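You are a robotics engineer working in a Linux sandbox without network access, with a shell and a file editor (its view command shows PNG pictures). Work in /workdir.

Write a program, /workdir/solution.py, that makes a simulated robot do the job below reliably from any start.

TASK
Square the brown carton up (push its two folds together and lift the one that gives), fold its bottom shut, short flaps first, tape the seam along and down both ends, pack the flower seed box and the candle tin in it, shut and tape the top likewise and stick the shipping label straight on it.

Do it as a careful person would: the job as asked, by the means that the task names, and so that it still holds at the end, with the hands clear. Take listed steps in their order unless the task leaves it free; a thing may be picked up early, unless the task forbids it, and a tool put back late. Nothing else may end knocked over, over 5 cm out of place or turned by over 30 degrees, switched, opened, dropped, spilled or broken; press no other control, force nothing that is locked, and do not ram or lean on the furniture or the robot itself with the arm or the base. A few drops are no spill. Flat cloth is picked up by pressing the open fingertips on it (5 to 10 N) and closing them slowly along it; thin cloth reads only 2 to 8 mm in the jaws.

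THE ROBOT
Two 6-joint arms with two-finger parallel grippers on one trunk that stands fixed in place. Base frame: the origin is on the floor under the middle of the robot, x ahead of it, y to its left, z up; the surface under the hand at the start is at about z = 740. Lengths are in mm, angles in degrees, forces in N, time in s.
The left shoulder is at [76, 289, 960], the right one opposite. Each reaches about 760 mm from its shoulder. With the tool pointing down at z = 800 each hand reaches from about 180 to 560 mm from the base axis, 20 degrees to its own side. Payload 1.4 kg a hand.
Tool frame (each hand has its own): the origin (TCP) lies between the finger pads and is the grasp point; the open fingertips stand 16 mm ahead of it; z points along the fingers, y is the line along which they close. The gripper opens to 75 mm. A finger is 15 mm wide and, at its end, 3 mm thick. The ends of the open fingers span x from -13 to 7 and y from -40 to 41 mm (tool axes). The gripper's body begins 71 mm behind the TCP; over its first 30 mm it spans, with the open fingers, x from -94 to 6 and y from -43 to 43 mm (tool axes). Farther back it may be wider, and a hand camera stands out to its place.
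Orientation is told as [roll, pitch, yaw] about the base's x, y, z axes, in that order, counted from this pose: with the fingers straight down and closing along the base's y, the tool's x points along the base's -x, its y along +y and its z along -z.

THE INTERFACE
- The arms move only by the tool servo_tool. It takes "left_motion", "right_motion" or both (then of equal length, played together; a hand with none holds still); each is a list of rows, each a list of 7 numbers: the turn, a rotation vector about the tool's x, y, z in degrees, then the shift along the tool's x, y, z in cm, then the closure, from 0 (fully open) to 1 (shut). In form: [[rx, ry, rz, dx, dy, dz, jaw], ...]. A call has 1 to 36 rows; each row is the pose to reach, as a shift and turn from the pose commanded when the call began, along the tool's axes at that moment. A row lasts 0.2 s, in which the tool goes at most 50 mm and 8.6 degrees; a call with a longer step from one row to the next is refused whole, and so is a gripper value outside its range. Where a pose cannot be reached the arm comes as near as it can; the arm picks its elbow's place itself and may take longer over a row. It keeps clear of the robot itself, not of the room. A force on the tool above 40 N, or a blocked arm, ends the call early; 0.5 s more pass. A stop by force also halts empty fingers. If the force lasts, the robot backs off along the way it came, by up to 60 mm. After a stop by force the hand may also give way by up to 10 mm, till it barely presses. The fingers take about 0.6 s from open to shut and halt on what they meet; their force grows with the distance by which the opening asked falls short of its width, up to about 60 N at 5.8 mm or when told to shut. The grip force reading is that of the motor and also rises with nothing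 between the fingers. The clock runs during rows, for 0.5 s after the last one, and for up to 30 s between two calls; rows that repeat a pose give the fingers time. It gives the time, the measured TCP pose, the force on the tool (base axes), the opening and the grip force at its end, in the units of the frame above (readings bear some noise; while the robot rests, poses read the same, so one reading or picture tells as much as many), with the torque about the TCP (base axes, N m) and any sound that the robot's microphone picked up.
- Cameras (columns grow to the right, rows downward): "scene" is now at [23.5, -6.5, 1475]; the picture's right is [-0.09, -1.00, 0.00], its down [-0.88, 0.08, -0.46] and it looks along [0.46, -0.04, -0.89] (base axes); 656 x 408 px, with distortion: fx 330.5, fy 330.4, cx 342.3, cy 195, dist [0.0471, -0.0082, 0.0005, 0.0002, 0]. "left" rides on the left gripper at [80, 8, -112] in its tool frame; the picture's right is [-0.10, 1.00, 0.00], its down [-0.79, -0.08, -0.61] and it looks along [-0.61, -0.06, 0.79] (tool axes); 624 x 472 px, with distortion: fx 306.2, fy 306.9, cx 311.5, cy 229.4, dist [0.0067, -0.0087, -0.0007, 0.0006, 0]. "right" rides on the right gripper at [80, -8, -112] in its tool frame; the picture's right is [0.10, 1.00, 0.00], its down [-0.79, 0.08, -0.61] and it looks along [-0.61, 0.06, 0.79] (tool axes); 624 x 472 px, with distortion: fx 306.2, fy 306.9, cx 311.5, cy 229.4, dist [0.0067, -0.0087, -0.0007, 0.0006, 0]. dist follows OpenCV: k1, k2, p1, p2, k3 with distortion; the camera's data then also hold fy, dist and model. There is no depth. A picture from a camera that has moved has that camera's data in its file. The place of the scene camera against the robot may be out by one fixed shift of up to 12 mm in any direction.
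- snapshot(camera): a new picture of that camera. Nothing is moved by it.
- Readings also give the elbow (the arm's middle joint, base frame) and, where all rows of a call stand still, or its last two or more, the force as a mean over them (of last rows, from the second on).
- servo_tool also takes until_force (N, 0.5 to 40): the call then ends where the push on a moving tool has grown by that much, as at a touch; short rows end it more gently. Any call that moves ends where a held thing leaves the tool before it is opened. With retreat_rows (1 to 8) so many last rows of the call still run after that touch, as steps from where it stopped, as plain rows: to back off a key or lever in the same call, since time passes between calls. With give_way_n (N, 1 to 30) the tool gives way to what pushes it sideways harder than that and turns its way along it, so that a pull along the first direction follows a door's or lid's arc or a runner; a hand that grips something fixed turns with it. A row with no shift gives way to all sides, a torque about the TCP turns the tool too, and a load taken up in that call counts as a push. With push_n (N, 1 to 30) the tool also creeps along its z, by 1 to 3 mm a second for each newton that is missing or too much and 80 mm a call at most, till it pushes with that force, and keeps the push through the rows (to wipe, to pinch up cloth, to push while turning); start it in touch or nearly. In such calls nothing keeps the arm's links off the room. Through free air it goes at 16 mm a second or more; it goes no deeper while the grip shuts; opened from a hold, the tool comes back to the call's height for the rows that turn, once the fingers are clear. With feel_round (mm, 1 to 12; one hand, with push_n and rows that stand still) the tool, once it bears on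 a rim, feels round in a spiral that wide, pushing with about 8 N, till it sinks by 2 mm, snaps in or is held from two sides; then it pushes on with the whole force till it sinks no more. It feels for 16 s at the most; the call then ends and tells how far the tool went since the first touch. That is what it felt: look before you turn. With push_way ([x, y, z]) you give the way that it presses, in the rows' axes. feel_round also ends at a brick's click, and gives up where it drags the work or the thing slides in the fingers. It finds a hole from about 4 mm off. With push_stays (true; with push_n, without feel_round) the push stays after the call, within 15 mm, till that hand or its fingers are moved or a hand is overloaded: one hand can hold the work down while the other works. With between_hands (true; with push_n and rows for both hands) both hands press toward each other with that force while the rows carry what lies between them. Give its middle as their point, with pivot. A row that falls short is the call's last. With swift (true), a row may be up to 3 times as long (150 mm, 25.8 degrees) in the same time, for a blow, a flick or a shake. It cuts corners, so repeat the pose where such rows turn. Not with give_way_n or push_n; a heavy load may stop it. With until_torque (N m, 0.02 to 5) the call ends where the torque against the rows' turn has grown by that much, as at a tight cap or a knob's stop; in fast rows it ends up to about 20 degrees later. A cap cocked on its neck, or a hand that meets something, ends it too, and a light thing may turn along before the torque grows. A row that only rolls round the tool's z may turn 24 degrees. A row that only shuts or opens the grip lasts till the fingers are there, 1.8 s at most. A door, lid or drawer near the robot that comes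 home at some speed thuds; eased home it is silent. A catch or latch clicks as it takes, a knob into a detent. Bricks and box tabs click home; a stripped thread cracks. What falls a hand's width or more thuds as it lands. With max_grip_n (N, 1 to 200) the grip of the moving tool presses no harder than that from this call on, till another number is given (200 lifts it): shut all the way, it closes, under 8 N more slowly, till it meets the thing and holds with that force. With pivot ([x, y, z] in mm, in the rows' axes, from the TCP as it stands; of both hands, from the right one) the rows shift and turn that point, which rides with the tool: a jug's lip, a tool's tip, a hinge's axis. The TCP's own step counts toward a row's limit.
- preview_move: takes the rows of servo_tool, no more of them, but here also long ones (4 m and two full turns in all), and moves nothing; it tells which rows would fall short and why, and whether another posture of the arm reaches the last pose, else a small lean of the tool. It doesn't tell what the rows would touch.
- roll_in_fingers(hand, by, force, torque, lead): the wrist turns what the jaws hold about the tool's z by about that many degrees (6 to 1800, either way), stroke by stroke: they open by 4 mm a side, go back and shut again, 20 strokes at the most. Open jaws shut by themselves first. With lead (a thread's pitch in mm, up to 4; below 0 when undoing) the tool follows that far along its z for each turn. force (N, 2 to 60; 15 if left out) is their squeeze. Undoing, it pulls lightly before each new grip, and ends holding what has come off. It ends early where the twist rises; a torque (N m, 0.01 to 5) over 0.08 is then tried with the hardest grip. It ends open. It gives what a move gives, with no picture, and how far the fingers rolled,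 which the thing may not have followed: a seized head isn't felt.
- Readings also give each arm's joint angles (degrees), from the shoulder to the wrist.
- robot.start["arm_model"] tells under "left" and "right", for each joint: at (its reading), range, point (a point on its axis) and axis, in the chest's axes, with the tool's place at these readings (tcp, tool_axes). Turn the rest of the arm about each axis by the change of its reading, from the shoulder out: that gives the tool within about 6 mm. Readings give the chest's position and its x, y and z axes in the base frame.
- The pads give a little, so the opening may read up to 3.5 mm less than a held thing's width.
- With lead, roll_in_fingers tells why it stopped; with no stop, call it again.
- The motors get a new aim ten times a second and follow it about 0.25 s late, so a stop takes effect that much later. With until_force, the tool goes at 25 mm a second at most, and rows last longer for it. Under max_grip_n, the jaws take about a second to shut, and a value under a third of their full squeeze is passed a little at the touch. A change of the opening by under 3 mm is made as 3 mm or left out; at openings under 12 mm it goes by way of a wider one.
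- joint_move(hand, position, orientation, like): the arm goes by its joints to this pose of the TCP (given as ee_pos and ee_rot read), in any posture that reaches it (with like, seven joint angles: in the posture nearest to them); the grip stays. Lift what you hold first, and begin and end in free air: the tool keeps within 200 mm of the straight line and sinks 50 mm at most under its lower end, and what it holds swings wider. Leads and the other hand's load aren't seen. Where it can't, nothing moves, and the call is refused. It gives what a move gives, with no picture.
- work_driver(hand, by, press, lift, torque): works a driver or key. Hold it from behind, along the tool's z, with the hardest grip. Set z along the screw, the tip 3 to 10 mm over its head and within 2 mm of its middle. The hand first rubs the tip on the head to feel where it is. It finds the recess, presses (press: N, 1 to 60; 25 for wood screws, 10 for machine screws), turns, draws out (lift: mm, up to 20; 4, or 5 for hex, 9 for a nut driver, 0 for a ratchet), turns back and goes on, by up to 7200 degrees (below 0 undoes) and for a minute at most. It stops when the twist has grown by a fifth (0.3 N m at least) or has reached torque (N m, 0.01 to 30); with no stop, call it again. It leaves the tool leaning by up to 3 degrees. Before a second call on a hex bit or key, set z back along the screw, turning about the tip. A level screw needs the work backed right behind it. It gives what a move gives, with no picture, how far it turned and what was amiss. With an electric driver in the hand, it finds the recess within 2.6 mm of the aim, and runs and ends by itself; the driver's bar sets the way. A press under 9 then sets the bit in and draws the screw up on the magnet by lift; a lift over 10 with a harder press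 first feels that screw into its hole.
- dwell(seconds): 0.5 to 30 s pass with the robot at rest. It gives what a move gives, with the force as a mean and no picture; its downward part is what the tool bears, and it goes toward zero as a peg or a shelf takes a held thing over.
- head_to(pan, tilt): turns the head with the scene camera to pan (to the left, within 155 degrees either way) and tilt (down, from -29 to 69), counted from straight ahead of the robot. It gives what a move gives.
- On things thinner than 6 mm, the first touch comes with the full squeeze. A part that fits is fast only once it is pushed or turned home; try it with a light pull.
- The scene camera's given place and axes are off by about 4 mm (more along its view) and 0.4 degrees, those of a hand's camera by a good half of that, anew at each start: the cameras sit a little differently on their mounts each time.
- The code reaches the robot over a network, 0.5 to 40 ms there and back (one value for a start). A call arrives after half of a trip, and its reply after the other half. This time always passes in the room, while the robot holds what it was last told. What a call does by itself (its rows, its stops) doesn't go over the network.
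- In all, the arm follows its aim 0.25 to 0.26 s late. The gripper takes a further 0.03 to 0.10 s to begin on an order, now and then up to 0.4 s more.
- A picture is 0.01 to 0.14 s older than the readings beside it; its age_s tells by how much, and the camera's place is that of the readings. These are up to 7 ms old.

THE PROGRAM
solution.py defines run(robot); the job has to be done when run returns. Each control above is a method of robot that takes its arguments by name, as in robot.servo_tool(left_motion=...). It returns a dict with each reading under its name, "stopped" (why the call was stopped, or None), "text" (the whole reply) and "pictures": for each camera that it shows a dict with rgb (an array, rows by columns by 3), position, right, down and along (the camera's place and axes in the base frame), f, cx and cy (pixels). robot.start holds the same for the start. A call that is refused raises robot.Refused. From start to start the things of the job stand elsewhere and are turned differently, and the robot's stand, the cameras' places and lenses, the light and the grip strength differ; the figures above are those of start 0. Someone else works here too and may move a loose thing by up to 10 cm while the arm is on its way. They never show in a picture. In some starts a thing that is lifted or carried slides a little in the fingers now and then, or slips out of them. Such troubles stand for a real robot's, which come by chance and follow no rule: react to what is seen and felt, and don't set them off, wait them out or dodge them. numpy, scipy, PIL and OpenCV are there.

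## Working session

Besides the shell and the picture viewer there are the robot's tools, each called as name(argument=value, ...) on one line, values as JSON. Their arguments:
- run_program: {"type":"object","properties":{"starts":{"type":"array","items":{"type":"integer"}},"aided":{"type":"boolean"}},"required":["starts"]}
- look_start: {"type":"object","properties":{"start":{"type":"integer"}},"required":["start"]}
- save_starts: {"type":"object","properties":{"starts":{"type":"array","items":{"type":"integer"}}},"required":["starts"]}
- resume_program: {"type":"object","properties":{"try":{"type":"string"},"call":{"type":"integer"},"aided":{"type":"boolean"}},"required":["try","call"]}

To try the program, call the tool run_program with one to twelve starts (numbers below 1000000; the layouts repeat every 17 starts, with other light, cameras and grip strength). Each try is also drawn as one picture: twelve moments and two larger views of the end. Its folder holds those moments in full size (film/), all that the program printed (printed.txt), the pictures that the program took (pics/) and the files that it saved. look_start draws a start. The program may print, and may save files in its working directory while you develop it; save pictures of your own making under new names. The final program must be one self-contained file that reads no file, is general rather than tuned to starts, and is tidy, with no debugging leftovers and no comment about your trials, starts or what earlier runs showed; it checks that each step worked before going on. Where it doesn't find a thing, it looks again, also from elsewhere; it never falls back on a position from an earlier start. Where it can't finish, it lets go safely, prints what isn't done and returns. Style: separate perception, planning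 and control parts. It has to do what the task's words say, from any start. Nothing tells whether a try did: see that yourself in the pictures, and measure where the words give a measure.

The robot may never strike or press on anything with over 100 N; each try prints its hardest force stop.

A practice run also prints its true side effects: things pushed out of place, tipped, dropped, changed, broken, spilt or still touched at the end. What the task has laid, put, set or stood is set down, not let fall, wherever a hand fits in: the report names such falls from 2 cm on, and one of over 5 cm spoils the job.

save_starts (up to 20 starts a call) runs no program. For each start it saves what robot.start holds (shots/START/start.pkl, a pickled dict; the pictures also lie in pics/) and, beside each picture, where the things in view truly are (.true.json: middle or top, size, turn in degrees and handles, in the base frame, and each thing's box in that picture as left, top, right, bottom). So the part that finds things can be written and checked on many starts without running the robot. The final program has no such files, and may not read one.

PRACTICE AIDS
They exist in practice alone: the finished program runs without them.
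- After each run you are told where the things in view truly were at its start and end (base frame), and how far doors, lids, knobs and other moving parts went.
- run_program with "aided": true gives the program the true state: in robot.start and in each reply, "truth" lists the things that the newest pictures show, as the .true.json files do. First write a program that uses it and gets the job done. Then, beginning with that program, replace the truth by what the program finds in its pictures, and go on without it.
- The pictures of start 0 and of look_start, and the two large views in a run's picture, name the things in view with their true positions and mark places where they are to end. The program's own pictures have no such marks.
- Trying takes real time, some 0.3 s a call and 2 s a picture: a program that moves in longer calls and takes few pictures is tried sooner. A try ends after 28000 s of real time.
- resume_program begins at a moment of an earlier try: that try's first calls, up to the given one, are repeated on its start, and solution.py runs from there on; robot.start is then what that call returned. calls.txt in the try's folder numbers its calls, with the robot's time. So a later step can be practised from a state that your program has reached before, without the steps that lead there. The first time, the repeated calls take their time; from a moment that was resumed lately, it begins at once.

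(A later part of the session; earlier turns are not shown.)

View /workdir/tmp/mont0.png

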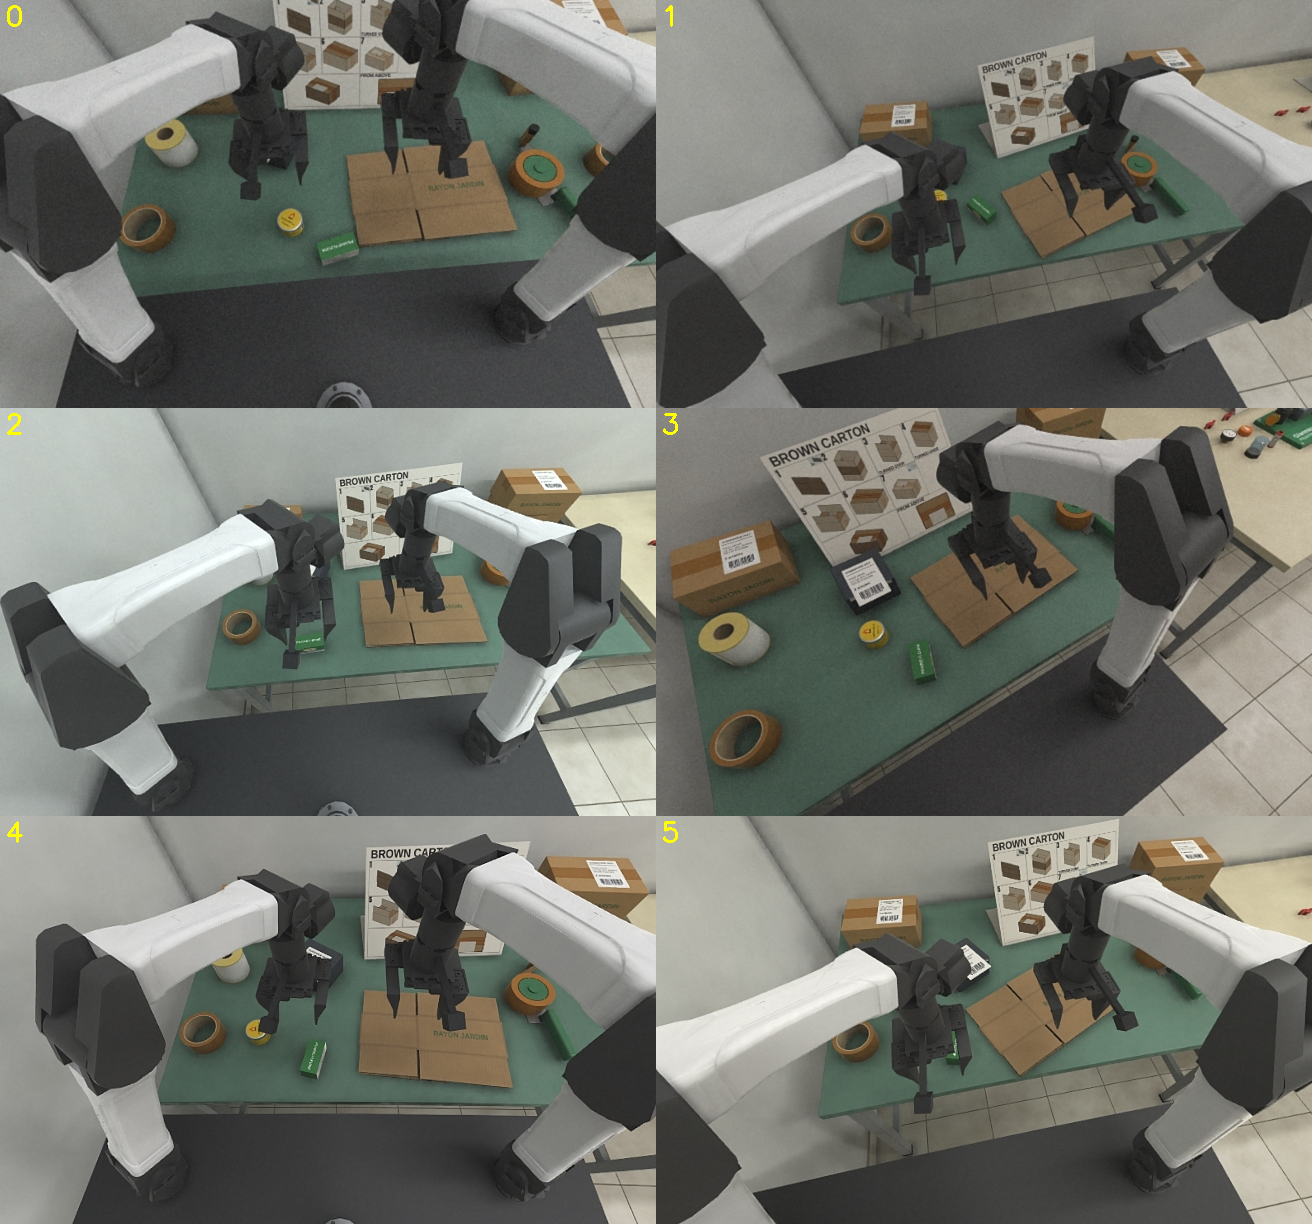

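View /workdir/tmp/mont1.png

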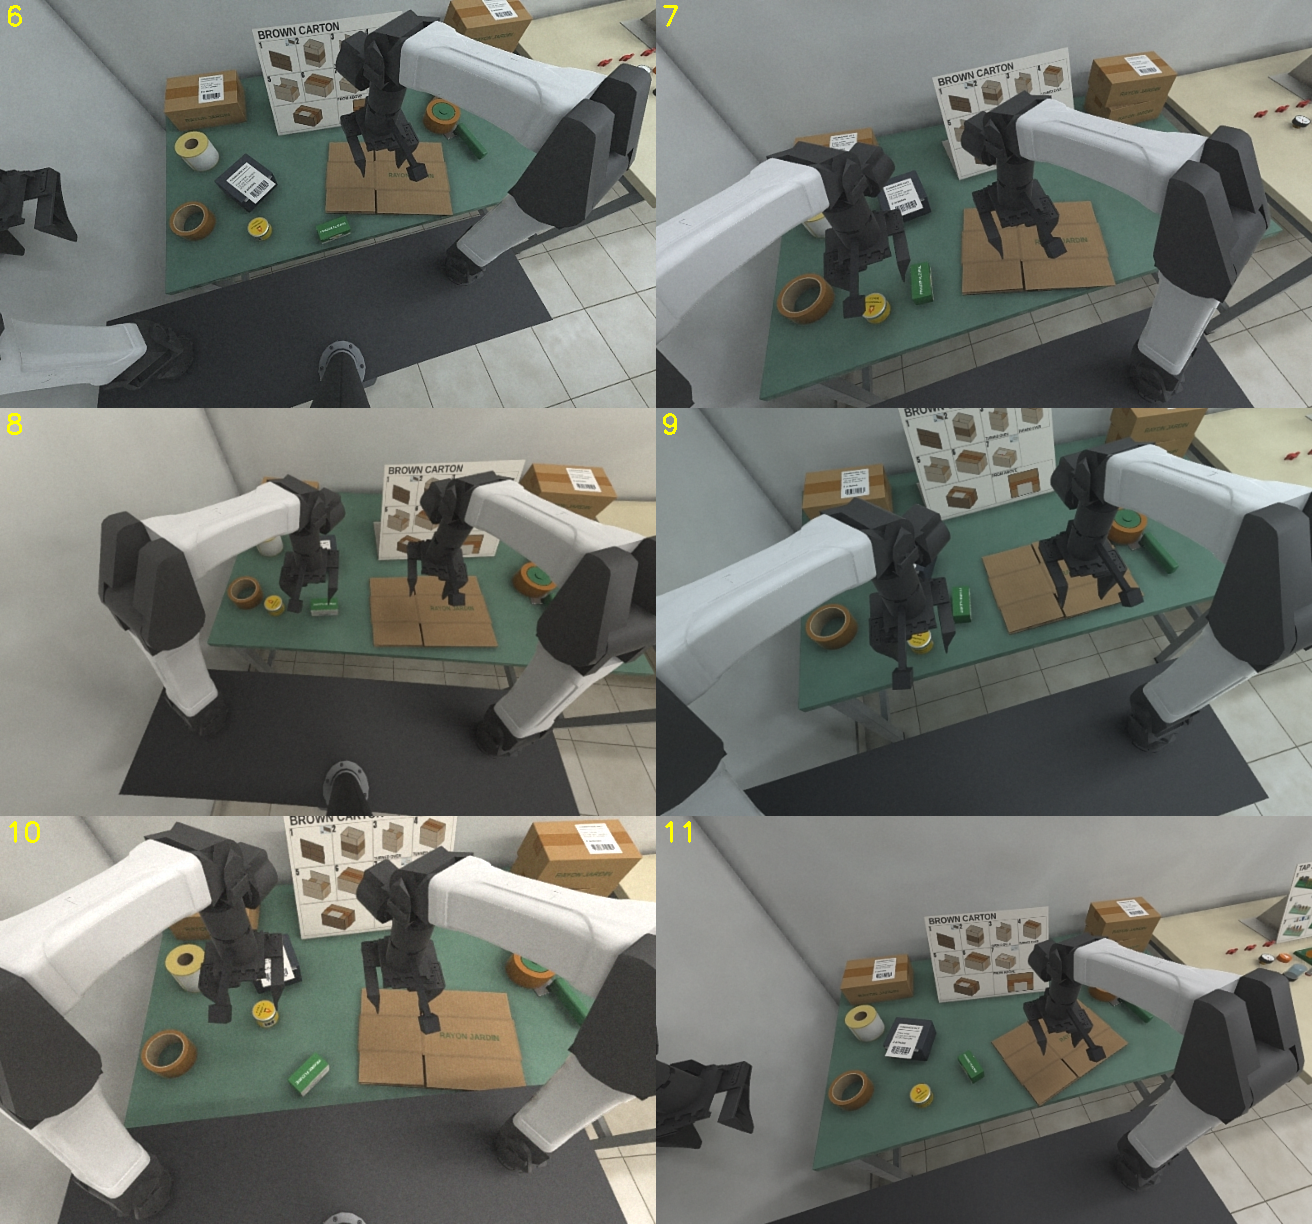

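View /workdir/tmp/mont2.png

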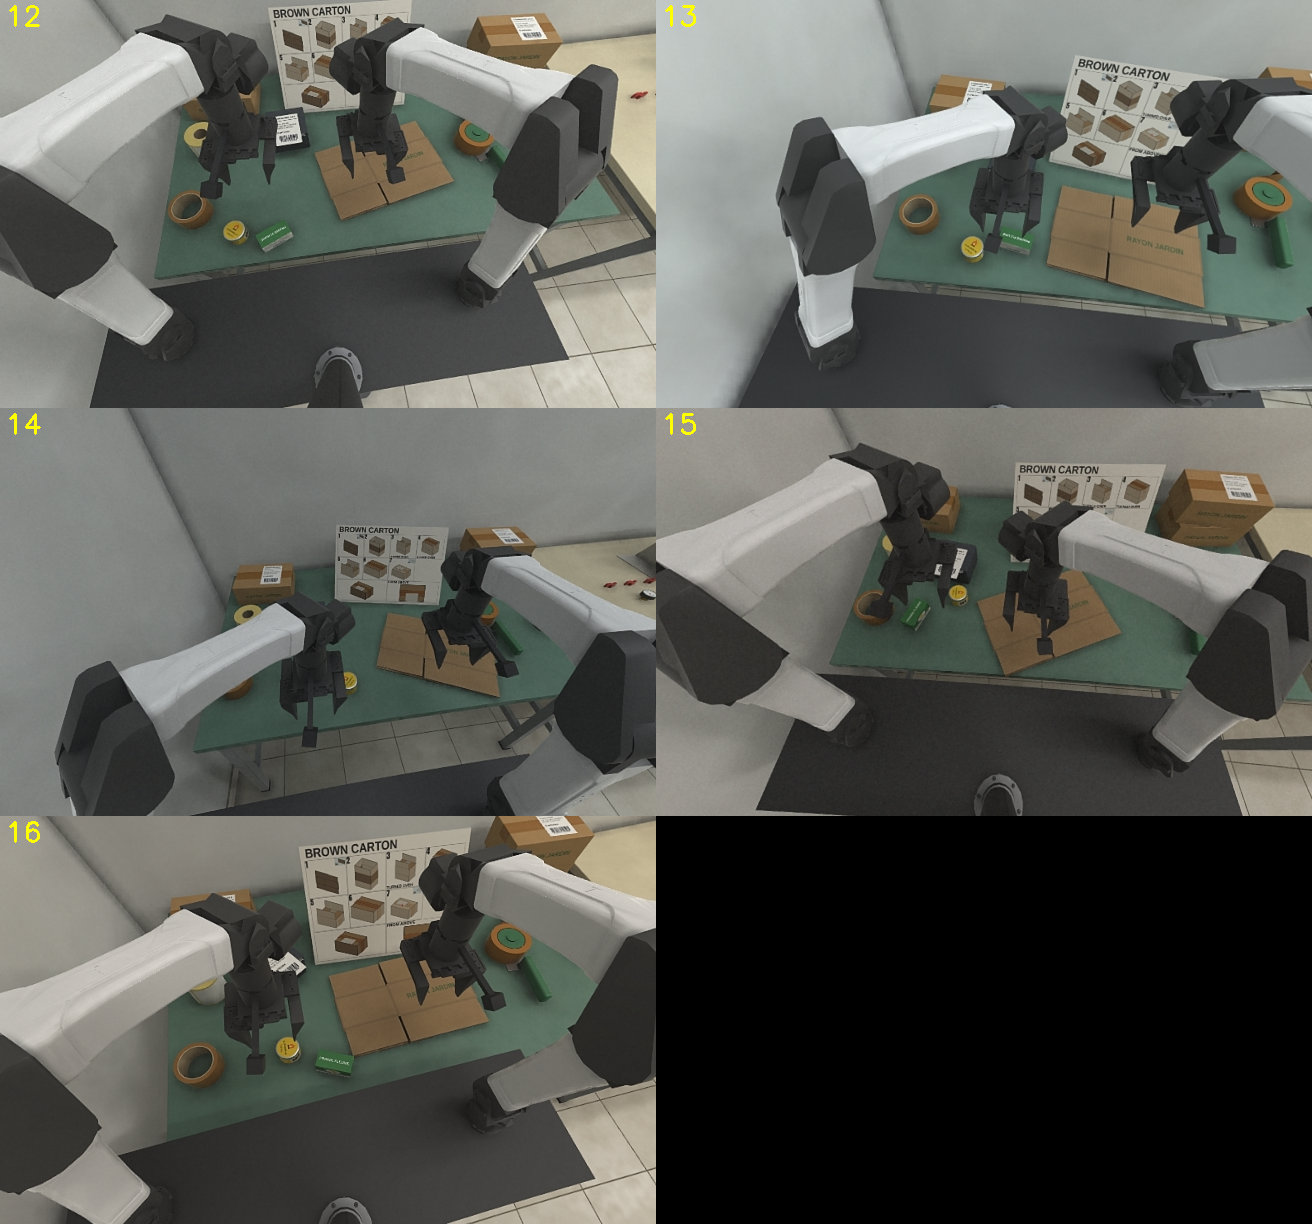

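```bash
cd /workdir; python3 - <<'E'
import json,pickle,numpy as np
names={}
for s in range(17):
    for c in ('scene','left','right'):
        for t in json.load(open(f'shots/{s}/pics/000_{c}.true.json'))['things']:
            names.setdefault(t['name'],[]).append((s,t))
for n,l in names.items():
    print(n,sorted(set(s for s,_ in l)))
for n in names:
    if 'tape' in n or 'label' in n or 'leaf' in n: print(names[n][0])
for s in range(17):
    d=pickle.load(open(f'shots/{s}/start.pkl','rb'))
    p=d['pictures']
    print(s,d['left_ee_pos'],d['right_ee_pos'],d['head pan, tilt'],p['scene']['position'],p['scene']['f'],p['scene']['rgb'].shape,p['left']['f'],p['left']['rgb'].shape,d['chest position'])
E
```

```text
brown carton [0, 1, 2, 3, 4, 5, 7, 8, 10, 11, 12, 13, 15, 16]
flower seed box [0, 1, 2, 3, 4, 5, 6, 7, 8, 9, 10, 11, 12, 13, 14, 15, 16]
brown carton inside [0, 1, 2, 3, 4, 5, 6, 7, 8, 9, 10, 11, 12, 13, 14, 15, 16]
candle tin [0, 1, 2, 3, 4, 5, 6, 7, 8, 9, 10, 11, 12, 13, 14, 15, 16]
shipping label [0, 1, 2, 3, 4, 5, 6, 7, 8, 9, 10, 11, 12, 13, 14, 15, 16]
brown carton left bottom flap [0, 1, 2, 3, 4, 5, 6, 7, 8, 9, 10, 11, 12, 13, 14, 15, 16]
brown carton front bottom flap [0, 1, 2, 3, 4, 5, 6, 7, 8, 9, 10, 11, 12, 13, 14, 15, 16]
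brown carton left wall [0, 1, 2, 3, 4, 5, 6, 7, 8, 9, 10, 11, 12, 13, 14, 15, 16]
label feeder [0, 2, 3, 4, 6, 7, 8, 9, 10, 11, 12, 13, 14, 15, 16]
brown carton back bottom flap [0, 1, 2, 3, 4, 5, 6, 7, 8, 9, 10, 11, 12, 13, 14, 15, 16]
brown carton left top flap [0, 1, 2, 3, 4, 5, 6, 7, 8, 9, 10, 11, 12, 13, 14, 15, 16]
brown carton back wall [0, 1, 2, 3, 4, 5, 6, 7, 8, 9, 10, 11, 12, 13, 14, 15, 16]
brown carton front top flap [0, 1, 2, 3, 4, 5, 6, 7, 8, 9, 10, 11, 12, 13, 14, 15, 16]
brown carton back top flap [0, 1, 2, 3, 4, 5, 6, 7, 8, 9, 10, 11, 12, 13, 14, 15, 16]
spare tape roll [0, 1, 2, 3, 4, 5, 6, 7, 8, 9, 10, 11, 12, 13, 14, 15, 16]
spare printer roll [0, 3, 4, 6, 7, 10, 11, 12, 15, 16]
leaflet [2, 8, 13]
brown carton right bottom flap [14]
(0, {'name': 'shipping label', 'centre': [522.0, 143.0, 815.0], 'size': [76.0, 114.0, 0.0], 'yaw': -114.0, 'tilt': 0, 'foot_top_z': [814.0, 816.0]})
(0, {'name': 'label feeder', 'centre': [546.0, 132.0, 777.0], 'size': [120.0, 118.0, 75.0], 'yaw': -114.0, 'tilt': 0, 'foot_top_z': [740.0, 815.0], 'box': [266, 136, 295, 170]})
(0, {'name': 'spare tape roll', 'centre': [335.0, 405.0, 764.0], 'size': [98.0, 98.0, 48.0], 'yaw': -90.0, 'tilt': 0, 'foot_top_z': [740.0, 788.0], 'box': [119, 204, 176, 253]})
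(2, {'name': 'leaflet', 'centre': [770.0, -277.0, 873.0], 'size': [420.0, 193.0, 265.0], 'yaw': -84.0, 'tilt': 0, 'foot_top_z': [740.0, 1005.0], 'box': [335, 54, 463, 162]})
0 [320.9, 85.7, 956.8] [296.6, -151.0, 1005.4] [-5.3, 62.5] [  23.5   -6.5 1475. ] 330.5 (408, 656, 3) 306.2 (472, 624, 3) [0.1, 0.0, 960.1]
1 [269.0, 51.3, 956.3] [301.3, -253.6, 1015.4] [-11.3, 54.3] [  33.   -15.8 1485.8] 283.9 (408, 656, 3) 306.2 (472, 624, 3) [-0.0, -0.1, 960.0]
2 [269.0, 40.8, 997.6] [344.3, -193.9, 955.9] [-5.1, 57.2] [  30.7   -6.8 1481.8] 257.6 (408, 656, 3) 306.2 (472, 624, 3) [0.0, 0.0, 960.0]
3 [298.9, 404.6, 952.4] [316.9, -233.1, 955.3] [-32.4, 58.7] [  17.3  -40.1 1479.8] 337.6 (408, 656, 3) 306.2 (472, 624, 3) [0.0, 0.0, 960.1]
4 [324.4, 84.3, 955.8] [303.4, -135.5, 1013.0] [0.1, 59.7] [2.7600e+01 1.0000e-01 1.4785e+03] 305.7 (408, 656, 3) 306.2 (472, 624, 3) [-0.1, 0.1, 959.9]
5 [270.7, 37.5, 956.6] [317.9, -233.0, 984.0] [-11.3, 56.1] [  30.7  -15.4 1483.2] 309.9 (408, 656, 3) 306.2 (472, 624, 3) [0.0, -0.0, 960.0]
6 [286.5, 427.8, 1012.9] [281.0, -179.8, 997.4] [-15.7, 63.4] [  20.   -18.6 1473.9] 270.8 (408, 656, 3) 306.2 (472, 624, 3) [0.0, -0.0, 960.1]
7 [320.1, 100.1, 955.9] [299.6, -147.4, 978.6] [-17.4, 51.4] [  34.1  -25.1 1489.9] 320.1 (408, 656, 3) 306.2 (472, 624, 3) [-0.0, 0.1, 960.0]
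8 [316.6, 101.4, 956.5] [353.4, -172.3, 955.9] [4.1, 61.1] [  25.6    5.2 1476.7] 252.1 (408, 656, 3) 306.2 (472, 624, 3) [-0.1, -0.1, 959.9]
9 [269.2, 37.0, 956.9] [293.7, -263.2, 955.5] [-16.3, 58.9] [  25.7  -20.9 1479.5] 329.3 (408, 656, 3) 306.2 (472, 624, 3) [-0.1, 0.1, 960.0]
10 [312.5, 114.5, 985.7] [303.6, -137.7, 955.6] [-6.0, 62.4] [  23.6   -7.3 1475. ] 327.2 (408, 656, 3) 306.2 (472, 624, 3) [-0.2, 0.1, 960.0]
11 [293.2, 416.5, 979.4] [314.1, -237.1, 955.3] [-14.8, 51.3] [  35.2  -21.5 1490.1] 261.1 (408, 656, 3) 306.2 (472, 624, 3) [0.1, -0.2, 959.8]
12 [309.0, 126.5, 1005.9] [311.3, -120.9, 982.3] [-8.3, 62.9] [  22.6   -9.9 1474.5] 271.4 (408, 656, 3) 306.2 (472, 624, 3) [-0.2, 0.1, 960.1]
13 [273.3, 15.7, 956.6] [298.0, -257.3, 984.4] [5.1, 58.2] [  29.3    6.7 1480.4] 296.1 (408, 656, 3) 306.2 (472, 624, 3) [-0.0, 0.1, 959.9]
14 [273.8, 6.5, 956.8] [327.9, -310.9, 984.5] [-8.7, 45.2] [  43.4  -13.7 1499.2] 257.1 (408, 656, 3) 306.2 (472, 624, 3) [0.1, -0.0, 960.0]
15 [285.8, 173.9, 1009.7] [268.2, -49.5, 955.5] [4.0, 60.3] [  26.7    5.  1477.7] 261.2 (408, 656, 3) 306.2 (472, 624, 3) [-0.1, 0.2, 959.9]
16 [269.0, 51.9, 956.6] [280.1, -276.8, 955.2] [-14.7, 62.5] [  21.6  -17.7 1475. ] 306.9 (408, 656, 3) 306.2 (472, 624, 3) [0.0, 0.0, 959.9]
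```

```bash
mkdir -p /workdir/dev; cd /workdir; cat > dev/kin.py <<'E'
import math
import numpy as np
import cv2
from scipy.spatial.transform import Rotation

R0 = np.diag([-1.0, 1.0, -1.0])


def vec(*a):
    return np.array(a, float)


def unit(v):
    v = np.asarray(v, float)
    return v / np.linalg.norm(v)


def rotv(v):
    """Rotation matrix of a rotation vector in degrees."""
    return cv2.Rodrigues(np.radians(np.asarray(v, float)))[0]


def logr(R):
    """Rotation vector in degrees of a rotation matrix."""
    return np.degrees(Rotation.from_matrix(R).as_rotvec())


def rx(a):
    return rotv([a, 0, 0])


def ry(a):
    return rotv([0, a, 0])


def rz(a):
    return rotv([0, 0, a])


def pose(p, R):
    T = np.eye(4)
    T[:3, :3] = R
    T[:3, 3] = p
    return T


def inv(T):
    return pose(-T[:3, :3].T @ T[:3, 3], T[:3, :3].T)


def from_rpy(r):
    return rz(r[2]) @ ry(r[1]) @ rx(r[0]) @ R0


def to_rpy(R):
    return Rotation.from_matrix(R @ R0).as_euler('xyz', degrees=True)


def aim(z, x_hint):
    """Tool axes with the fingers along z and the camera side toward x_hint."""
    z = unit(z)
    x = unit(np.asarray(x_hint, float) - z * np.dot(x_hint, z))
    return np.column_stack([x, np.cross(z, x), z])


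def blend(A, B, s):
    R = A[:3, :3] @ rotv(s * logr(A[:3, :3].T @ B[:3, :3]))
    return pose(A[:3, 3] + s * (B[:3, 3] - A[:3, 3]), R)


class ArmModel:
    """Forward and inverse kinematics of one arm, in the base frame."""
    USED = [0, 1, 3, 4, 5, 6]

    def __init__(self, model, chest):
        u = self.USED
        self.at = np.array(model['at'], float)[u]
        self.lo, self.hi = np.array(model['range'], float)[u].T
        self.point = np.array(model['point'], float)[u] + chest
        self.axis = np.array([unit(model['axis'][i]) for i in u])
        U, _, Vt = np.linalg.svd(np.array(model['tool_axes'], float).T)
        self.tool = pose(np.array(model['tcp']) + chest, U @ Vt)

    def chain(self, q):
        T = np.eye(4)
        points, axes = [], []
        for p, a, d in zip(self.point, self.axis, np.asarray(q) - self.at):
            points.append(T[:3, :3] @ p + T[:3, 3])
            axes.append(T[:3, :3] @ a)
            R = rotv(a * d)
            T = T @ pose(p - R @ p, R)
        return T @ self.tool, np.array(points), np.array(axes)

    def fk(self, q):
        return self.chain(q)[0]

    def jacobian(self, q):
        T, points, axes = self.chain(q)
        return T, np.vstack([np.cross(axes, T[:3, 3] - points).T, axes.T])

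    def ik(self, goal, q, iters=40):
        """Joint angles near q for the goal, and the miss in mm."""
        q = np.array(q, float)
        w = np.array([1, 1, 1, 150, 150, 150.0])
        for _ in range(iters):
            T, J = self.jacobian(q)
            turn = cv2.Rodrigues(goal[:3, :3] @ T[:3, :3].T)[0].ravel()
            e = np.r_[goal[:3, 3] - T[:3, 3], turn] * w
            if np.linalg.norm(e) < 0.05:
                break
            J = J * w[:, None]
            dq = np.degrees(np.linalg.solve(J.T @ J + 25 * np.eye(6), J.T @ e))
            dq *= min(1, 25 / max(np.abs(dq).max(), 1e-9))
            q = np.clip(q + dq, self.lo, self.hi)
        return q, float(np.linalg.norm(e))

    def margin(self, q):
        return float(np.minimum(q - self.lo, self.hi - q).min())
E
python3 - <<'E'
import sys; sys.path.insert(0,'dev')
from kin import *
import pickle
np.set_printoptions(precision=1,suppress=True,linewidth=150)
d=pickle.load(open('shots/0/start.pkl','rb'))
for h in ('left','right'):
    m=ArmModel(d['arm_model'][h],np.array(d['chest position']))
    print(m.chain([0,0,90,0,90,0]))
    print(m.chain([0,0,90,88,90,0]))
    for s in range(17):
        e=pickle.load(open(f'shots/{s}/start.pkl','rb'))
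        T=m.fk(np.array(e[h+'_joint angles'])[m.USED])
        print(s,T[:3,3]-e[h+'_ee_pos'],to_rpy(T[:3,:3])-e[h+'_ee_rot'], e[h+'_joint angles'])
E
```

```text
(array([[  -0. ,   -0. ,    1. ,  565.5],
       [  -0. ,    1. ,    0. ,  300.1],
       [  -1. ,   -0. ,   -0. , 1240. ],
       [   0. ,    0. ,    0. ,    1. ]]), array([[  60.1,  300. ,  919.2],
       [  80.1,  300. ,  960.1],
       [  80.2,  300. , 1224.1],
       [ 325.2,  300. , 1284.1],
       [ 399.1,  300. , 1323.5],
       [ 434.5,  300. , 1284. ]]), array([[ 0.,  0., -1.],
       [-0.,  1.,  0.],
       [-0.,  1.,  0.],
       [-0.,  1.,  0.],
       [-0., -0.,  1.],
       [-1., -0.,  0.]]))
(array([[  -1. ,   -0. ,    0. ,  289.6],
       [  -0. ,    1. ,   -0. ,  300. ],
       [  -0. ,   -0. ,   -1. , 1042.4],
       [   0. ,    0. ,    0. ,    1. ]]), array([[  60.1,  300. ,  919.2],
       [  80.1,  300. ,  960.1],
       [  80.2,  300. , 1224.1],
       [ 325.2,  300. , 1284.1],
       [ 367.2,  300. , 1211.6],
       [ 328.9,  300. , 1174.8]]), array([[ 0.,  0., -1.],
       [-0.,  1.,  0.],
       [-0.,  1.,  0.],
       [-0.,  1.,  0.],
       [ 1.,  0.,  0.],
       [-0.,  0.,  1.]]))
0 [ 0.1  0.1 -0.3] [0.  0.1 0.1] [34.9, 22.3, 0.0, 83.2, 74.4, 89.5, 34.7]
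1 [ 0.4 -0.  -0. ] [-0. -0.  0.] [44.6, 18.0, 0.0, 89.0, 72.6, 90.2, 44.4]
2 [-0.1  0.2  0.1] [ 0.   0.  -0.1] [45.5, 20.0, 0.0, 77.0, 82.7, 89.5, 45.3]
3 [0.1 0.  0. ] [-0.  -0.1  0. ] [-20.0, 6.5, 0.0, 104.0, 69.2, 90.6, -19.7]
4 [ 0.1 -0.3  0.3] [ 0.1  0.  -0.1] [35.2, 23.0, 0.0, 82.2, 74.5, 90.4, 35.1]
5 [ 0.4 -0.   0.1] [-0.  -0.  -0.1] [46.0, 20.6, 0.0, 85.4, 73.7, 90.3, 45.7]
6 [0.2 0.1 0. ] [-0.   0.1  0. ] [-25.0, 6.2, 0.0, 90.6, 83.1, 90.6, -24.7]
7 [ 0.  -0.2 -0.2] [0.  0.1 0. ] [33.5, 20.2, 0.0, 86.2, 73.4, 90.3, 33.5]
8 [ 0.2 -0.1 -0.2] [-0.   0.1  0. ] [33.3, 19.4, 0.0, 87.2, 73.2, 89.6, 33.1]
9 [ 0.4  0.  -0.2] [-0.  0.  0.] [45.8, 20.4, 0.0, 85.8, 73.5, 89.4, 45.7]
10 [ 0.2  0.1 -0.3] [0. 0. 0.] [31.8, 16.9, 0.0, 83.9, 78.9, 89.5, 31.6]
11 [-0.2  0.5  0.1] [-0.   0.1  0. ] [-22.7, 5.9, 0.0, 98.5, 75.3, 90.4, -22.5]
12 [ 0.1 -0.5  0.1] [-0.  -0.  -0.1] [30.5, 15.1, 0.0, 81.5, 83.0, 89.6, 30.6]
13 [0.  0.1 0.7] [0.  0.  0.1] [48.0, 24.5, 0.0, 79.8, 75.3, 90.3, 47.9]
14 [0.5 0.2 0.1] [-0.1 -0.1  0. ] [48.8, 26.2, 0.0, 77.4, 75.9, 90.3, 48.6]
15 [0.2 0.2 0.1] [-0. -0.  0.] [25.2, 5.9, 0.0, 91.6, 82.5, 90.3, 25.1]
16 [-0.   0.1 -0.1] [0. 0. 0.] [44.6, 17.8, 0.0, 89.2, 72.6, 90.3, 44.5]
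(array([[  -0. ,   -0. ,    1. ,  565.4],
       [   0. ,    1. ,    0. , -300. ],
       [  -1. ,    0. ,   -0. , 1240. ],
       [   0. ,    0. ,    0. ,    1. ]]), array([[  60.1, -300. ,  919.2],
       [  80.1, -300. ,  960.1],
       [  80.1, -299.9, 1224.1],
       [ 325.1, -299.9, 1284.1],
       [ 399.1, -300. , 1323.6],
       [ 434.4, -300. , 1284. ]]), array([[ 0.,  0.,  1.],
       [-0.,  1.,  0.],
       [-0.,  1., -0.],
       [-0.,  1., -0.],
       [-0., -0., -1.],
       [ 1.,  0., -0.]]))
(array([[  -1. ,   -0. ,    0. ,  289.5],
       [  -0. ,    1. ,    0. , -300. ],
       [  -0. ,    0. ,   -1. , 1042.4],
       [   0. ,    0. ,    0. ,    1. ]]), array([[  60.1, -300. ,  919.2],
       [  80.1, -300. ,  960.1],
       [  80.1, -299.9, 1224.1],
       [ 325.1, -299.9, 1284.1],
       [ 367.2, -300. , 1211.5],
       [ 328.9, -300. , 1174.9]]), array([[ 0.,  0.,  1.],
       [-0.,  1.,  0.],
       [-0.,  1., -0.],
       [-0.,  1., -0.],
       [-1., -0., -0.],
       [ 0.,  0., -1.]]))
0 [ 0.3 -0.1  0.1] [ 0.1 -0.   0. ] [27.7, 10.0, 0.0, 87.9, 81.8, 89.5, 27.5]
1 [0.5 0.2 0.1] [-0.  -0.   0.1] [9.1, 4.3, 0.0, 92.1, 83.7, 89.7, 9.1]
2 [-0.3  0.1  0.2] [-0.1  0.1  0. ] [17.7, 15.6, 0.0, 92.2, 71.7, 89.5, 17.8]
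3 [-0.1 -0.   0.3] [-0.   0.  -0.1] [12.2, 8.1, 0.0, 101.5, 70.4, 89.4, 12.3]
4 [-0.1  0.2  0. ] [0.  0.1 0. ] [29.6, 13.3, 0.0, 82.2, 84.3, 89.5, 29.4]
5 [ 0.2 -0.2  0.1] [-0.1 -0.   0. ] [12.3, 8.0, 0.0, 95.1, 76.8, 89.7, 12.4]
6 [0.1 0.5 0.1] [-0.  0.  0.] [24.3, 4.2, 0.0, 96.3, 79.5, 89.7, 24.4]
7 [-0.   0.2  0.5] [ 0.  -0.1  0. ] [28.1, 10.5, 0.0, 93.3, 75.8, 89.6, 28.2]
8 [ 0.2 -0.1  0.2] [ 0.  -0.  -0.1] [20.5, 19.6, 0.0, 87.0, 73.3, 89.5, 20.3]
9 [0.2 0.  0.1] [-0.1 -0.   0. ] [7.3, 1.8, 0.0, 108.3, 69.6, 89.6, 7.4]
10 [ 0.   0.  -0.1] [-0.   0.1  0. ] [29.3, 12.9, 0.0, 95.8, 71.3, 89.7, 29.3]
11 [-0.2  0.2 -0.1] [-0.   0.1  0. ] [11.8, 7.5, 0.0, 102.3, 70.4, 89.7, 11.8]
12 [-0.1 -0.2  0.1] [-0.1  0.1  0. ] [31.4, 16.1, 0.0, 85.6, 78.3, 90.3, 31.1]
13 [ 0.  -0.4  0.3] [-0.   0.1  0. ] [8.3, 2.8, 0.0, 100.7, 76.5, 89.6, 8.3]
14 [ 0.1 -0.1  0. ] [-0. -0.  0.] [-2.2, 8.6, 0.0, 94.3, 77.0, 89.5, -2.8]
15 [-0.2 -0.4 -0.1] [-0.   0.1  0. ] [44.9, 18.5, 0.0, 88.6, 73.0, 90.2, 44.7]
16 [-0.   0.1 -0.1] [0. 0. 0.] [4.8, -1.2, 0.0, 111.5, 69.7, 89.6, 4.8]
```

```bash
cd /workdir; cat > dev/ctl0.py <<'E'
np.set_printoptions(precision=1, suppress=True, linewidth=170)
HANDS = ('left', 'right')


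class Rig:
    def __init__(self, robot):
        self.robot = robot
        self.last = robot.start
        chest = np.array(robot.start['chest position'])
        self.model = {h: ArmModel(MODEL[h], vec(0.1, 0, 960.1)) for h in HANDS}
        self.cmd = {h: self.read(h) for h in HANDS}
        self.jaw = {h: 1 - self.last[h + '_grip_width'] / 75 for h in HANDS}

    def read(self, h):
        return pose(self.last[h + '_ee_pos'], from_rpy(self.last[h + '_ee_rot']))

    def q(self, h):
        return np.array(self.last[h + '_joint angles'])[ArmModel.USED]

    def row(self, h, T, jaw):
        D = inv(self.cmd[h]) @ T
        return [float(x) for x in np.r_[logr(D[:3, :3]), D[:3, 3] / 10, min(1, max(0, jaw))]]

    def play(self, paths, jaws=None, **opt):
        n = max(len(p) for p in paths.values())
        jaws = jaws or {}
        for i in range(0, n, 36):
            args = {}
            for h, p in paths.items():
                p = list(p) + [p[-1]] * (n - len(p))
                self.jaw[h] = jaws.get(h, self.jaw[h])
                args[h + '_motion'] = [self.row(h, T, self.jaw[h]) for T in p[i:i + 36]]
                self.cmd[h] = p[i:i + 36][-1]
            self.last = self.robot.servo_tool(**args, **opt)
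            if self.last['stopped']:
                print('STOP', self.last['stopped'])
                for h in paths:
                    self.cmd[h] = self.read(h)
                break
        return self.last

    def line(self, A, B, step=40, turn=8):
        n = max(1, math.ceil(np.linalg.norm(B[:3, 3] - A[:3, 3]) / step), math.ceil(np.linalg.norm(logr(A[:3, :3].T @ B[:3, :3])) / turn))
        return [blend(A, B, (i + 1) / n) for i in range(n)]

    def go(self, step=40, jaws=None, opt={}, **goals):
        paths = {}
        for h, g in goals.items():
            g = g if isinstance(g, list) else [g]
            A = self.cmd[h]
            paths[h] = []
            for B in g:
                paths[h] += self.line(A, B, step)
                A = B
        self.play(paths, jaws, **opt)
        self.report(goals)

    def report(self, hands):
        for h in hands:
            T = self.read(h)
            print(f"t={self.last['time_s']:.1f}", h, T[:3, 3], 'err', T[:3, 3] - self.cmd[h][:3, 3], logr(T[:3, :3] @ self.cmd[h][:3, :3].T), 'F', self.last[h + '_force'], 'w', self.last[h + '_grip_width'], 'q', self.q(h))


def P(x, y, z, r=0, p=0, w=0):
    return pose([x, y, z], from_rpy([r, p, w]))
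E
python3 - <<'E'
import pickle
d=pickle.load(open('/workdir/shots/0/start.pkl','rb'))
open('/workdir/dev/model.py','w').write('MODEL = '+repr(d['arm_model'])+'\n')
E
cat > dev/exp1.py <<'E'
import time, os
def run(robot):
    print(os.getcwd(), os.listdir('.'), [a for a in dir(robot) if not a.startswith('_')])
    g = Rig(robot)
    t=time.time()
    g.go(right=P(470, -230, 1000, 0, -55, 0), left=P(400, 200, 950, 0, -10, 0))
    print(time.time()-t, g.last['text'], g.last['pictures'].keys(), g.last.keys())
    t=time.time()
    r = robot.snapshot(camera='right')
    print(time.time()-t, r['text'], r.keys())
    print(r.get('truth'))
    robot.snapshot(camera='left')
    g.go(right=P(540, -230, 930, 0, -62, 0), left=P(490, 150, 880, 0, 0, -20))
    robot.snapshot(camera='right')
    robot.snapshot(camera='left')
    g.go(right=[P(400,-300,950,0,-20,0),P(370, -530, 900, 0, 20, 0)], left=P(300, 400, 1000, 0, 0, 0))
    r=robot.snapshot(camera='right')
    print(r.get('truth'))
    g.go(right=[P(330, -430, 830, 0, -20, -50)])
    robot.snapshot(camera='right')
    g.go(right=[P(260, -500, 800, 0, -20, 0)])
    robot.snapshot(camera='right')
    g.go(right=[P(260, -500, 950, 0, -20, 0),P(200, -650, 1000, 0, 0, -60)])
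    r=robot.snapshot(camera='scene')
    print(r.get('truth'))
E
cat dev/kin.py dev/model.py dev/ctl0.py dev/exp1.py > solution.py
```

```text
(no output)
```

run_program(starts=[0], aided=true)

```text
start 0: the program ran to its end; ended at 14 s after 14 calls; force stops 0; side effects: none; picture: runs/003_start0/film.png
truly, at the start (base frame, mm): brown carton middle [381.0, -168.0, 742.0], turned -89.0 degrees; flower seed box middle [248.0, -14.0, 760.0], turned 103.0 degrees; brown carton inside top [337.0, -169.0, 818.0], turned -89.0 degrees; candle tin middle [320.0, 88.0, 761.0], turned -126.0 degrees; shipping label middle [522.0, 143.0, 815.0], turned -114.0 degrees; brown carton left bottom flap middle [296.0, -135.0, 748.0], turned to 0.0 degrees (shut 90.0, open 0.0); brown carton front bottom flap middle [292.0, -170.0, 742.0], turned to 0.0 degrees (shut 90.0, open 0.0); brown carton left wall middle [381.0, -133.0, 748.0], turned to 2.0 degrees (shut 90.0, open 0.0); label feeder middle [546.0, 132.0, 777.0], turned -114.0 degrees; brown carton back bottom flap middle [295.0, -320.0, 751.0], turned to 0.0 degrees (shut 90.0, open 0.0); brown carton left top flap middle [466.0, -132.0, 748.0], turned to 0.0 degrees (shut 90.0, open 0.0); brown carton back wall middle [384.0, -318.0, 751.0], turned to 178.0 degrees (shut 90.0, open 0.0); brown carton front top flap middle [470.0, -167.0, 742.0], turned to 0.0 degrees (shut 90.0, open 0.0); brown carton back top flap middle [473.0, -317.0, 751.0], turned to 0.0 degrees (shut 90.0, open 0.0); spare tape roll middle [335.0, 405.0, 764.0], turned -90.0 degrees; spare printer roll middle [555.0, 375.0, 780.0], turned -90.0 degrees
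truly, at the end (base frame, mm): brown carton middle [381.0, -168.0, 742.0], turned -89.0 degrees; flower seed box middle [248.0, -14.0, 760.0], turned 103.0 degrees; brown carton inside top [337.0, -169.0, 818.0], turned -89.0 degrees; candle tin middle [320.0, 88.0, 761.0], turned -126.0 degrees; shipping label middle [522.0, 143.0, 815.0], turned -114.0 degrees; spare tape roll middle [335.0, 405.0, 764.0], turned -90.0 degrees; green tape gun middle [359.0, -524.0, 769.0], turned 16.0 degrees; spare tape roll middle [415.0, -705.0, 764.0], turned -90.0 degrees; spare printer roll middle [555.0, 375.0, 780.0], turned -90.0 degrees; brown carton back bottom flap middle [295.0, -320.0, 751.0], turned to 0.0 degrees (shut 90.0, open 0.0); brown carton right wall middle [385.0, -353.0, 744.0], turned to 2.0 degrees (shut 90.0, open 0.0); brown carton back wall middle [384.0, -318.0, 751.0], turned to 178.0 degrees (shut 90.0, open 0.0); label feeder middle [546.0, 132.0, 777.0], turned -114.0 degrees; brown carton right top flap middle [470.0, -352.0, 744.0], turned to -0.0 degrees (shut 90.0, open 0.0)
truly, parts that move: brown carton left bottom flap turns from 90 (shut) to 0 (open) degrees: 0 at the start, 0 to 0 on the way, 0 at the end; brown carton front bottom flap turns from 90 (shut) to 0 (open) degrees: 0 at the start, 0 to 0 on the way, 0 at the end; brown carton left wall turns from 90 (shut) to 0 (open) degrees: 2 at the start, 2 to 2 on the way, 2 at the end; brown carton back bottom flap turns from 90 (shut) to 0 (open) degrees: 0 at the start, 0 to 0 on the way, 0 at the end; brown carton left top flap turns from 90 (shut) to 0 (open) degrees: 0 at the start, 0 to 0 on the way, 0 at the end; brown carton back wall turns from 90 (shut) to 0 (open) degrees: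 178 at the start, 178 to 178 on the way, 178 at the end; brown carton front top flap turns from 90 (shut) to 0 (open) degrees: 0 at the start, 0 to 0 on the way, 0 at the end; brown carton back top flap turns from 90 (shut) to 0 (open) degrees: 0 at the start, 0 to 0 on the way, 0 at the end
n carton', 'centre': [381.0, -168.0, 742.0], 'size': [220.0, 101.0, 4.0], 'yaw': -89.0, 'tilt': 0, 'foot_top_z': [740.0, 743.0]}, {'name': 'flower seed box', 'centre': [248.0, -14.0, 760.0], 'size': [85.0, 42.0, 40.0], 'yaw': 103.0, 'tilt': 0, 'foot_top_z': [740.0, 780.0]}, {'name': 'brown carton inside', 'top': [337.0, -169.0, 818.0], 'size': [208.0, 138.0], 'yaw': -89.0}, {'name': 'candle tin', 'centre': [320.0, 88.0, 761.0], 'size': [55.0, 55.0, 42.0], 'yaw': -126.0, 'tilt': 0, 'foot_top_z': [740.0, 782.0]}, {'name': 'shipping label', 'centre': [522.0, 143.0, 815.0], 'size': [76.0, 114.0, 0.0], 'yaw': -114.0, 'tilt': 0, 'foot_top_z': [814.0, 816.0]}, {'name': 'spare tape roll', 'centre': [335.0, 405.0, 764.0], 'size': [98.0, 98.0, 48.0], 'yaw': -90.0, 'tilt': 0, 'foot_top_z': [740.0, 788.0]}, {'name': 'green tape gun', 'centre': [359.0, -524.0, 769.0], 'size': [307.0, 125.0, 58.0], 'yaw': 16.0, 'tilt': 0, 'foot_top_z': [740.0, 798.0], 'handles': [[274.0, -566.0, 769.0]]}, {'name': 'spare tape roll', 'centre': [415.0, -705.0, 764.0], 'size': [98.0, 98.0, 48.0], 'yaw': -90.0, 'tilt': 0, 'foot_top_z': [740.0, 788.0]}, {'name': 'spare printer roll', 'centre': [555.0, 375.0, 780.0], 'size': [92.0, 92.0, 80.0], 'yaw': -90.0, 'tilt': 0, 'foot_top_z': [740.0, 820.0]}, {'name': 'brown carton right bottom flap', 'centre': [300.0, -355.0, 744.0], 'handles': [[269.0, -331.0, 744.0]], 'moves': 'turns', 'axis': [-0.02, 1.0, -0.03], 'pivot': [338.0, -354.0, 744.0], 'now': -0.0, 'shut_open': [90.0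, 0.0]}, {'name': 'brown carton back bottom flap', 'centre': [295.0, -320.0, 751.0], 'handles': [[266.0, -356.0, 751.0]], 'moves': 'turns', 'axis': [0.02, -1.0, 0.0], 'pivot': [333.0, -319.0, 751.0], 'now': 0.0, 'shut_open': [90.0, 0.0]}, {'name': 'brown carton right wall', 'centre': [385.0, -353.0, 744.0], 'moves': 'turns', 'axis': [-1.0, -0.02, 0.0], 'pivot': [383.0, -278.0, 743.0], 'now': 2.0, 'shut_open': [90.0, 0.0]}, {'name': 'brown carton back wall', 'centre': [384.0, -318.0, 751.0], 'moves': 'turns', 'axis': [-1.0, -0.02, 0.0], 'pivot': [386.0, -428.0, 749.0], 'now': 178.0, 'shut_open': [90.0, 0.0]}, {'name': 'label feeder', 'centre': [546.0, 132.0, 777.0], 'size': [120.0, 118.0, 75.0], 'yaw': -114.0, 'tilt': 0, 'foot_top_z': [740.0, 815.0]}, {'name': 'brown carton right top flap', 'centre': [470.0, -352.0, 744.0], 'handles': [[499.0, -351.0, 744.0]], 'moves': 'turns', 'axis': [0.02, -1.0, 0.03], 'pivot': [431.0, -352.0, 744.0], 'now': -0.0, 'shut_open': [90.0, 0.0]}]
```

```bash
cd /workdir; ls -R runs/003_start0; cut -c1-400 runs/003_start0/printed.txt; cut -c1-300 runs/003_start0/calls.txt
```

```text
runs/003_start0:
calls.txt
film
film.png
pics
printed.txt
solution.py

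runs/003_start0/film:
00_0s.png
01_0s.png
02_7s.png
03_7s.png
04_7s.png
05_14s.png
06_14s.png
07_14s.png
08_14s.png
09_14s.png
10_14s.png
11_14s.png

runs/003_start0/pics:
000_left.json
000_left.png
000_right.json
000_right.png
000_scene.json
000_scene.png
002_right.json
002_right.png
003_left.json
003_left.png
005_right.json
005_right.png
006_left.json
006_left.png
009_right.json
009_right.png
011_right.json
011_right.png
013_right.json
013_right.png
016_scene.json
016_scene.png
/workdir/runs/003_start0 ['.link', 'solution.py', 'printed.txt', 'pics'] ['Refused', 'start']
t=2.2 right [ 470.7 -227.7  999.9] err [ 0.7  2.3 -0.1] [ 0.   0.3 -0.1] F [0.5, 0.1, 1.6] w 75.0 q [ 13.5  -4.  118.7  11.4 101.    8. ]
t=2.2 left [400.3 197.4 946.6] err [ 0.3 -2.6 -3.4] [-0.1  0.6  0.4] F [0.2, -0.9, 0.3] w 75.0 q [16.  19.3 88.5 63.  92.5 16.1]
1.1985907554626465 time_s: 2.2
left_ee_pos: [400.3, 197.4, 946.6]
left_ee_rot: [-0.1, -9.4, 0.4]
left_force: [0.2, -0.9, 0.3]
left_wrist_torque: [-0.01, 0.03, 0.01]
left_grip_width: 75.0
left_grip_force: 0.0
left_joint angles: [16.0, 19.3, 0.0, 88.5, 63.0, 92.5, 16.1]
left_elbow: [163.0, 270.0, 1209.1]
right_ee_pos: [470.7, -227.7, 999.9]
right_ee_rot: [0.0, -54.7, -0.1]
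right_force: [0.5, 0.1, 1.6]
right_wrist_torque: [0.03, 0.02, -0.01]
right_grip_width: 75.0
right_grip_force: 0.1
right_joint angles: [13.5, -4.0, 0.0, 118.7, 11.4, 101.0, 8.0]
right_elbow: [61.0, -299.9, 1223.0]
left joints allow a turn about the tool's z of: [140.0, -100.0]
right joints allow a turn about the tool's z of: [110.0, -130.0]
chest position: [0.1, 0.0, 960.1]
chest axes: [[1.0, 0.0, 0.0], [0.0, 1.0, 0.0], [0.0, 0.0, 1.0]]
head pan, tilt: [-5.3, 62.5] dict_keys([]) dict_keys(['stopped', 'text', 'time_s', 'left_ee_pos', 'left_ee_rot', 'left_force', 'left_wrist_torque', 'left_grip_width', 'left_grip_force', 'left_joint angles', 'left_elbow', 'right_ee_pos', 'right_ee_rot', 'right_force', 'right_wrist_torque', 'right_grip_width', 'right_grip_force', 'right_joint angles', 'right_elbow', "left joints allow a turn about t
0.6520750522613525 taken dict_keys(['stopped', 'text', 'taken', 'truth', 'pictures'])
[{'name': 'brown carton', 'centre': [381.0, -168.0, 742.0], 'size': [220.0, 101.0, 4.0], 'yaw': -89.0, 'tilt': 0, 'foot_top_z': [740.0, 743.0]}, {'name': 'flower seed box', 'centre': [248.0, -14.0, 760.0], 'size': [85.0, 42.0, 40.0], 'yaw': 103.0, 'tilt': 0, 'foot_top_z': [740.0, 780.0]}, {'name': 'brown carton inside', 'top': [337.0, -169.0, 818.0], 'size': [208.0, 138.0], 'yaw': -89.0}, {'name':
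t=3.6 right [ 540.2 -230.7  937.6] err [ 0.2 -0.7  7.6] [ 0.3 -0.6 -0.1] F [-0.5, 0.1, 0.6] w 75.0 q [ 11.1  12.6 122.1 -16.9  99.7   5.4]
t=3.6 left [489.5 154.6 883.8] err [-0.5  4.6  3.8] [ 0.1 -0.1  0.6] F [-4.2, 1.3, -0.7] w 75.0 q [18.8 59.  38.3 82.6 90.1 -0.6]
t=6.5 right [ 376.2 -506.   906. ] err [ 6.2 24.   6. ] [-0.5 -5.4 -0.5] F [-2.4, 1.9, -0.3] w 75.0 q [-27.1  47.6  58.5  86.8  97.  -25.8]
t=6.5 left [299.1 401.8 996.8] err [-0.9  1.8 -3.2] [-0.   0.9  0.2] F [0.7, -0.5, -0.7] w 75.0 q [-19.7   7.2  93.3  80.4  90.3 -19.4]
[{'name': 'brown carton', 'centre': [381.0, -168.0, 742.0], 'size': [220.0, 101.0, 4.0], 'yaw': -89.0, 'tilt': 0, 'foot_top_z': [740.0, 743.0]}, {'name': 'flower seed box', 'centre': [248.0, -14.0, 760.0], 'size': [85.0, 42.0, 40.0], 'yaw': 103.0, 'tilt': 0, 'foot_top_z': [740.0, 780.0]}, {'name': 'brown carton inside', 'top': [337.0, -169.0, 818.0], 'size': [208.0, 138.0], 'yaw': -89.0}, {'name':
t=8.7 right [ 338.5 -405.6  830.3] err [ 8.5 24.4  0.3] [ 0.3 -3.8  0.4] F [1.5, -0.3, -0.3] w 75.0 q [-20.2   5.8 135.3  17.9  98.2  28.5]
t=10.7 right [ 271.2 -474.9  798.7] err [11.2 25.1 -1.3] [-0.2 -4.1 -0.2] F [0.5, 0.8, 0.7] w 75.0 q [-43.5   7.8 142.4  11.7  73.8 -40.8]
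t=13.6 right [ 196.8 -622.5  994.1] err [-3.2 27.5 -5.9] [-0.3 -4.7  0.7] F [-0.2, 1.7, -1.0] w 75.0 q [-68.   26.1  68.8  83.1  85.7  -8.6]
[{'name': 'brown carton', 'centre': [381.0, -168.0, 742.0], 'size': [220.0, 101.0, 4.0], 'yaw': -89.0, 'tilt': 0, 'foot_top_z': [740.0, 743.0]}, {'name': 'flower seed box', 'centre': [248.0, -14.0, 760.0], 'size': [85.0, 42.0, 40.0], 'yaw': 103.0, 'tilt': 0, 'foot_top_z': [740.0, 780.0]}, {'name': 'brown carton inside', 'top': [337.0, -169.0, 818.0], 'size': [208.0, 138.0], 'yaw': -89.0}, {'name':
1 2.2 s servo_tool
2 2.2 s snapshot
3 2.2 s snapshot
4 3.6 s servo_tool
5 3.6 s snapshot
6 3.6 s snapshot
7 6.5 s servo_tool
8 6.6 s snapshot
9 8.7 s servo_tool
10 8.7 s snapshot
11 10.7 s servo_tool
12 10.7 s snapshot
13 13.6 s servo_tool
14 13.7 s snapshot
```

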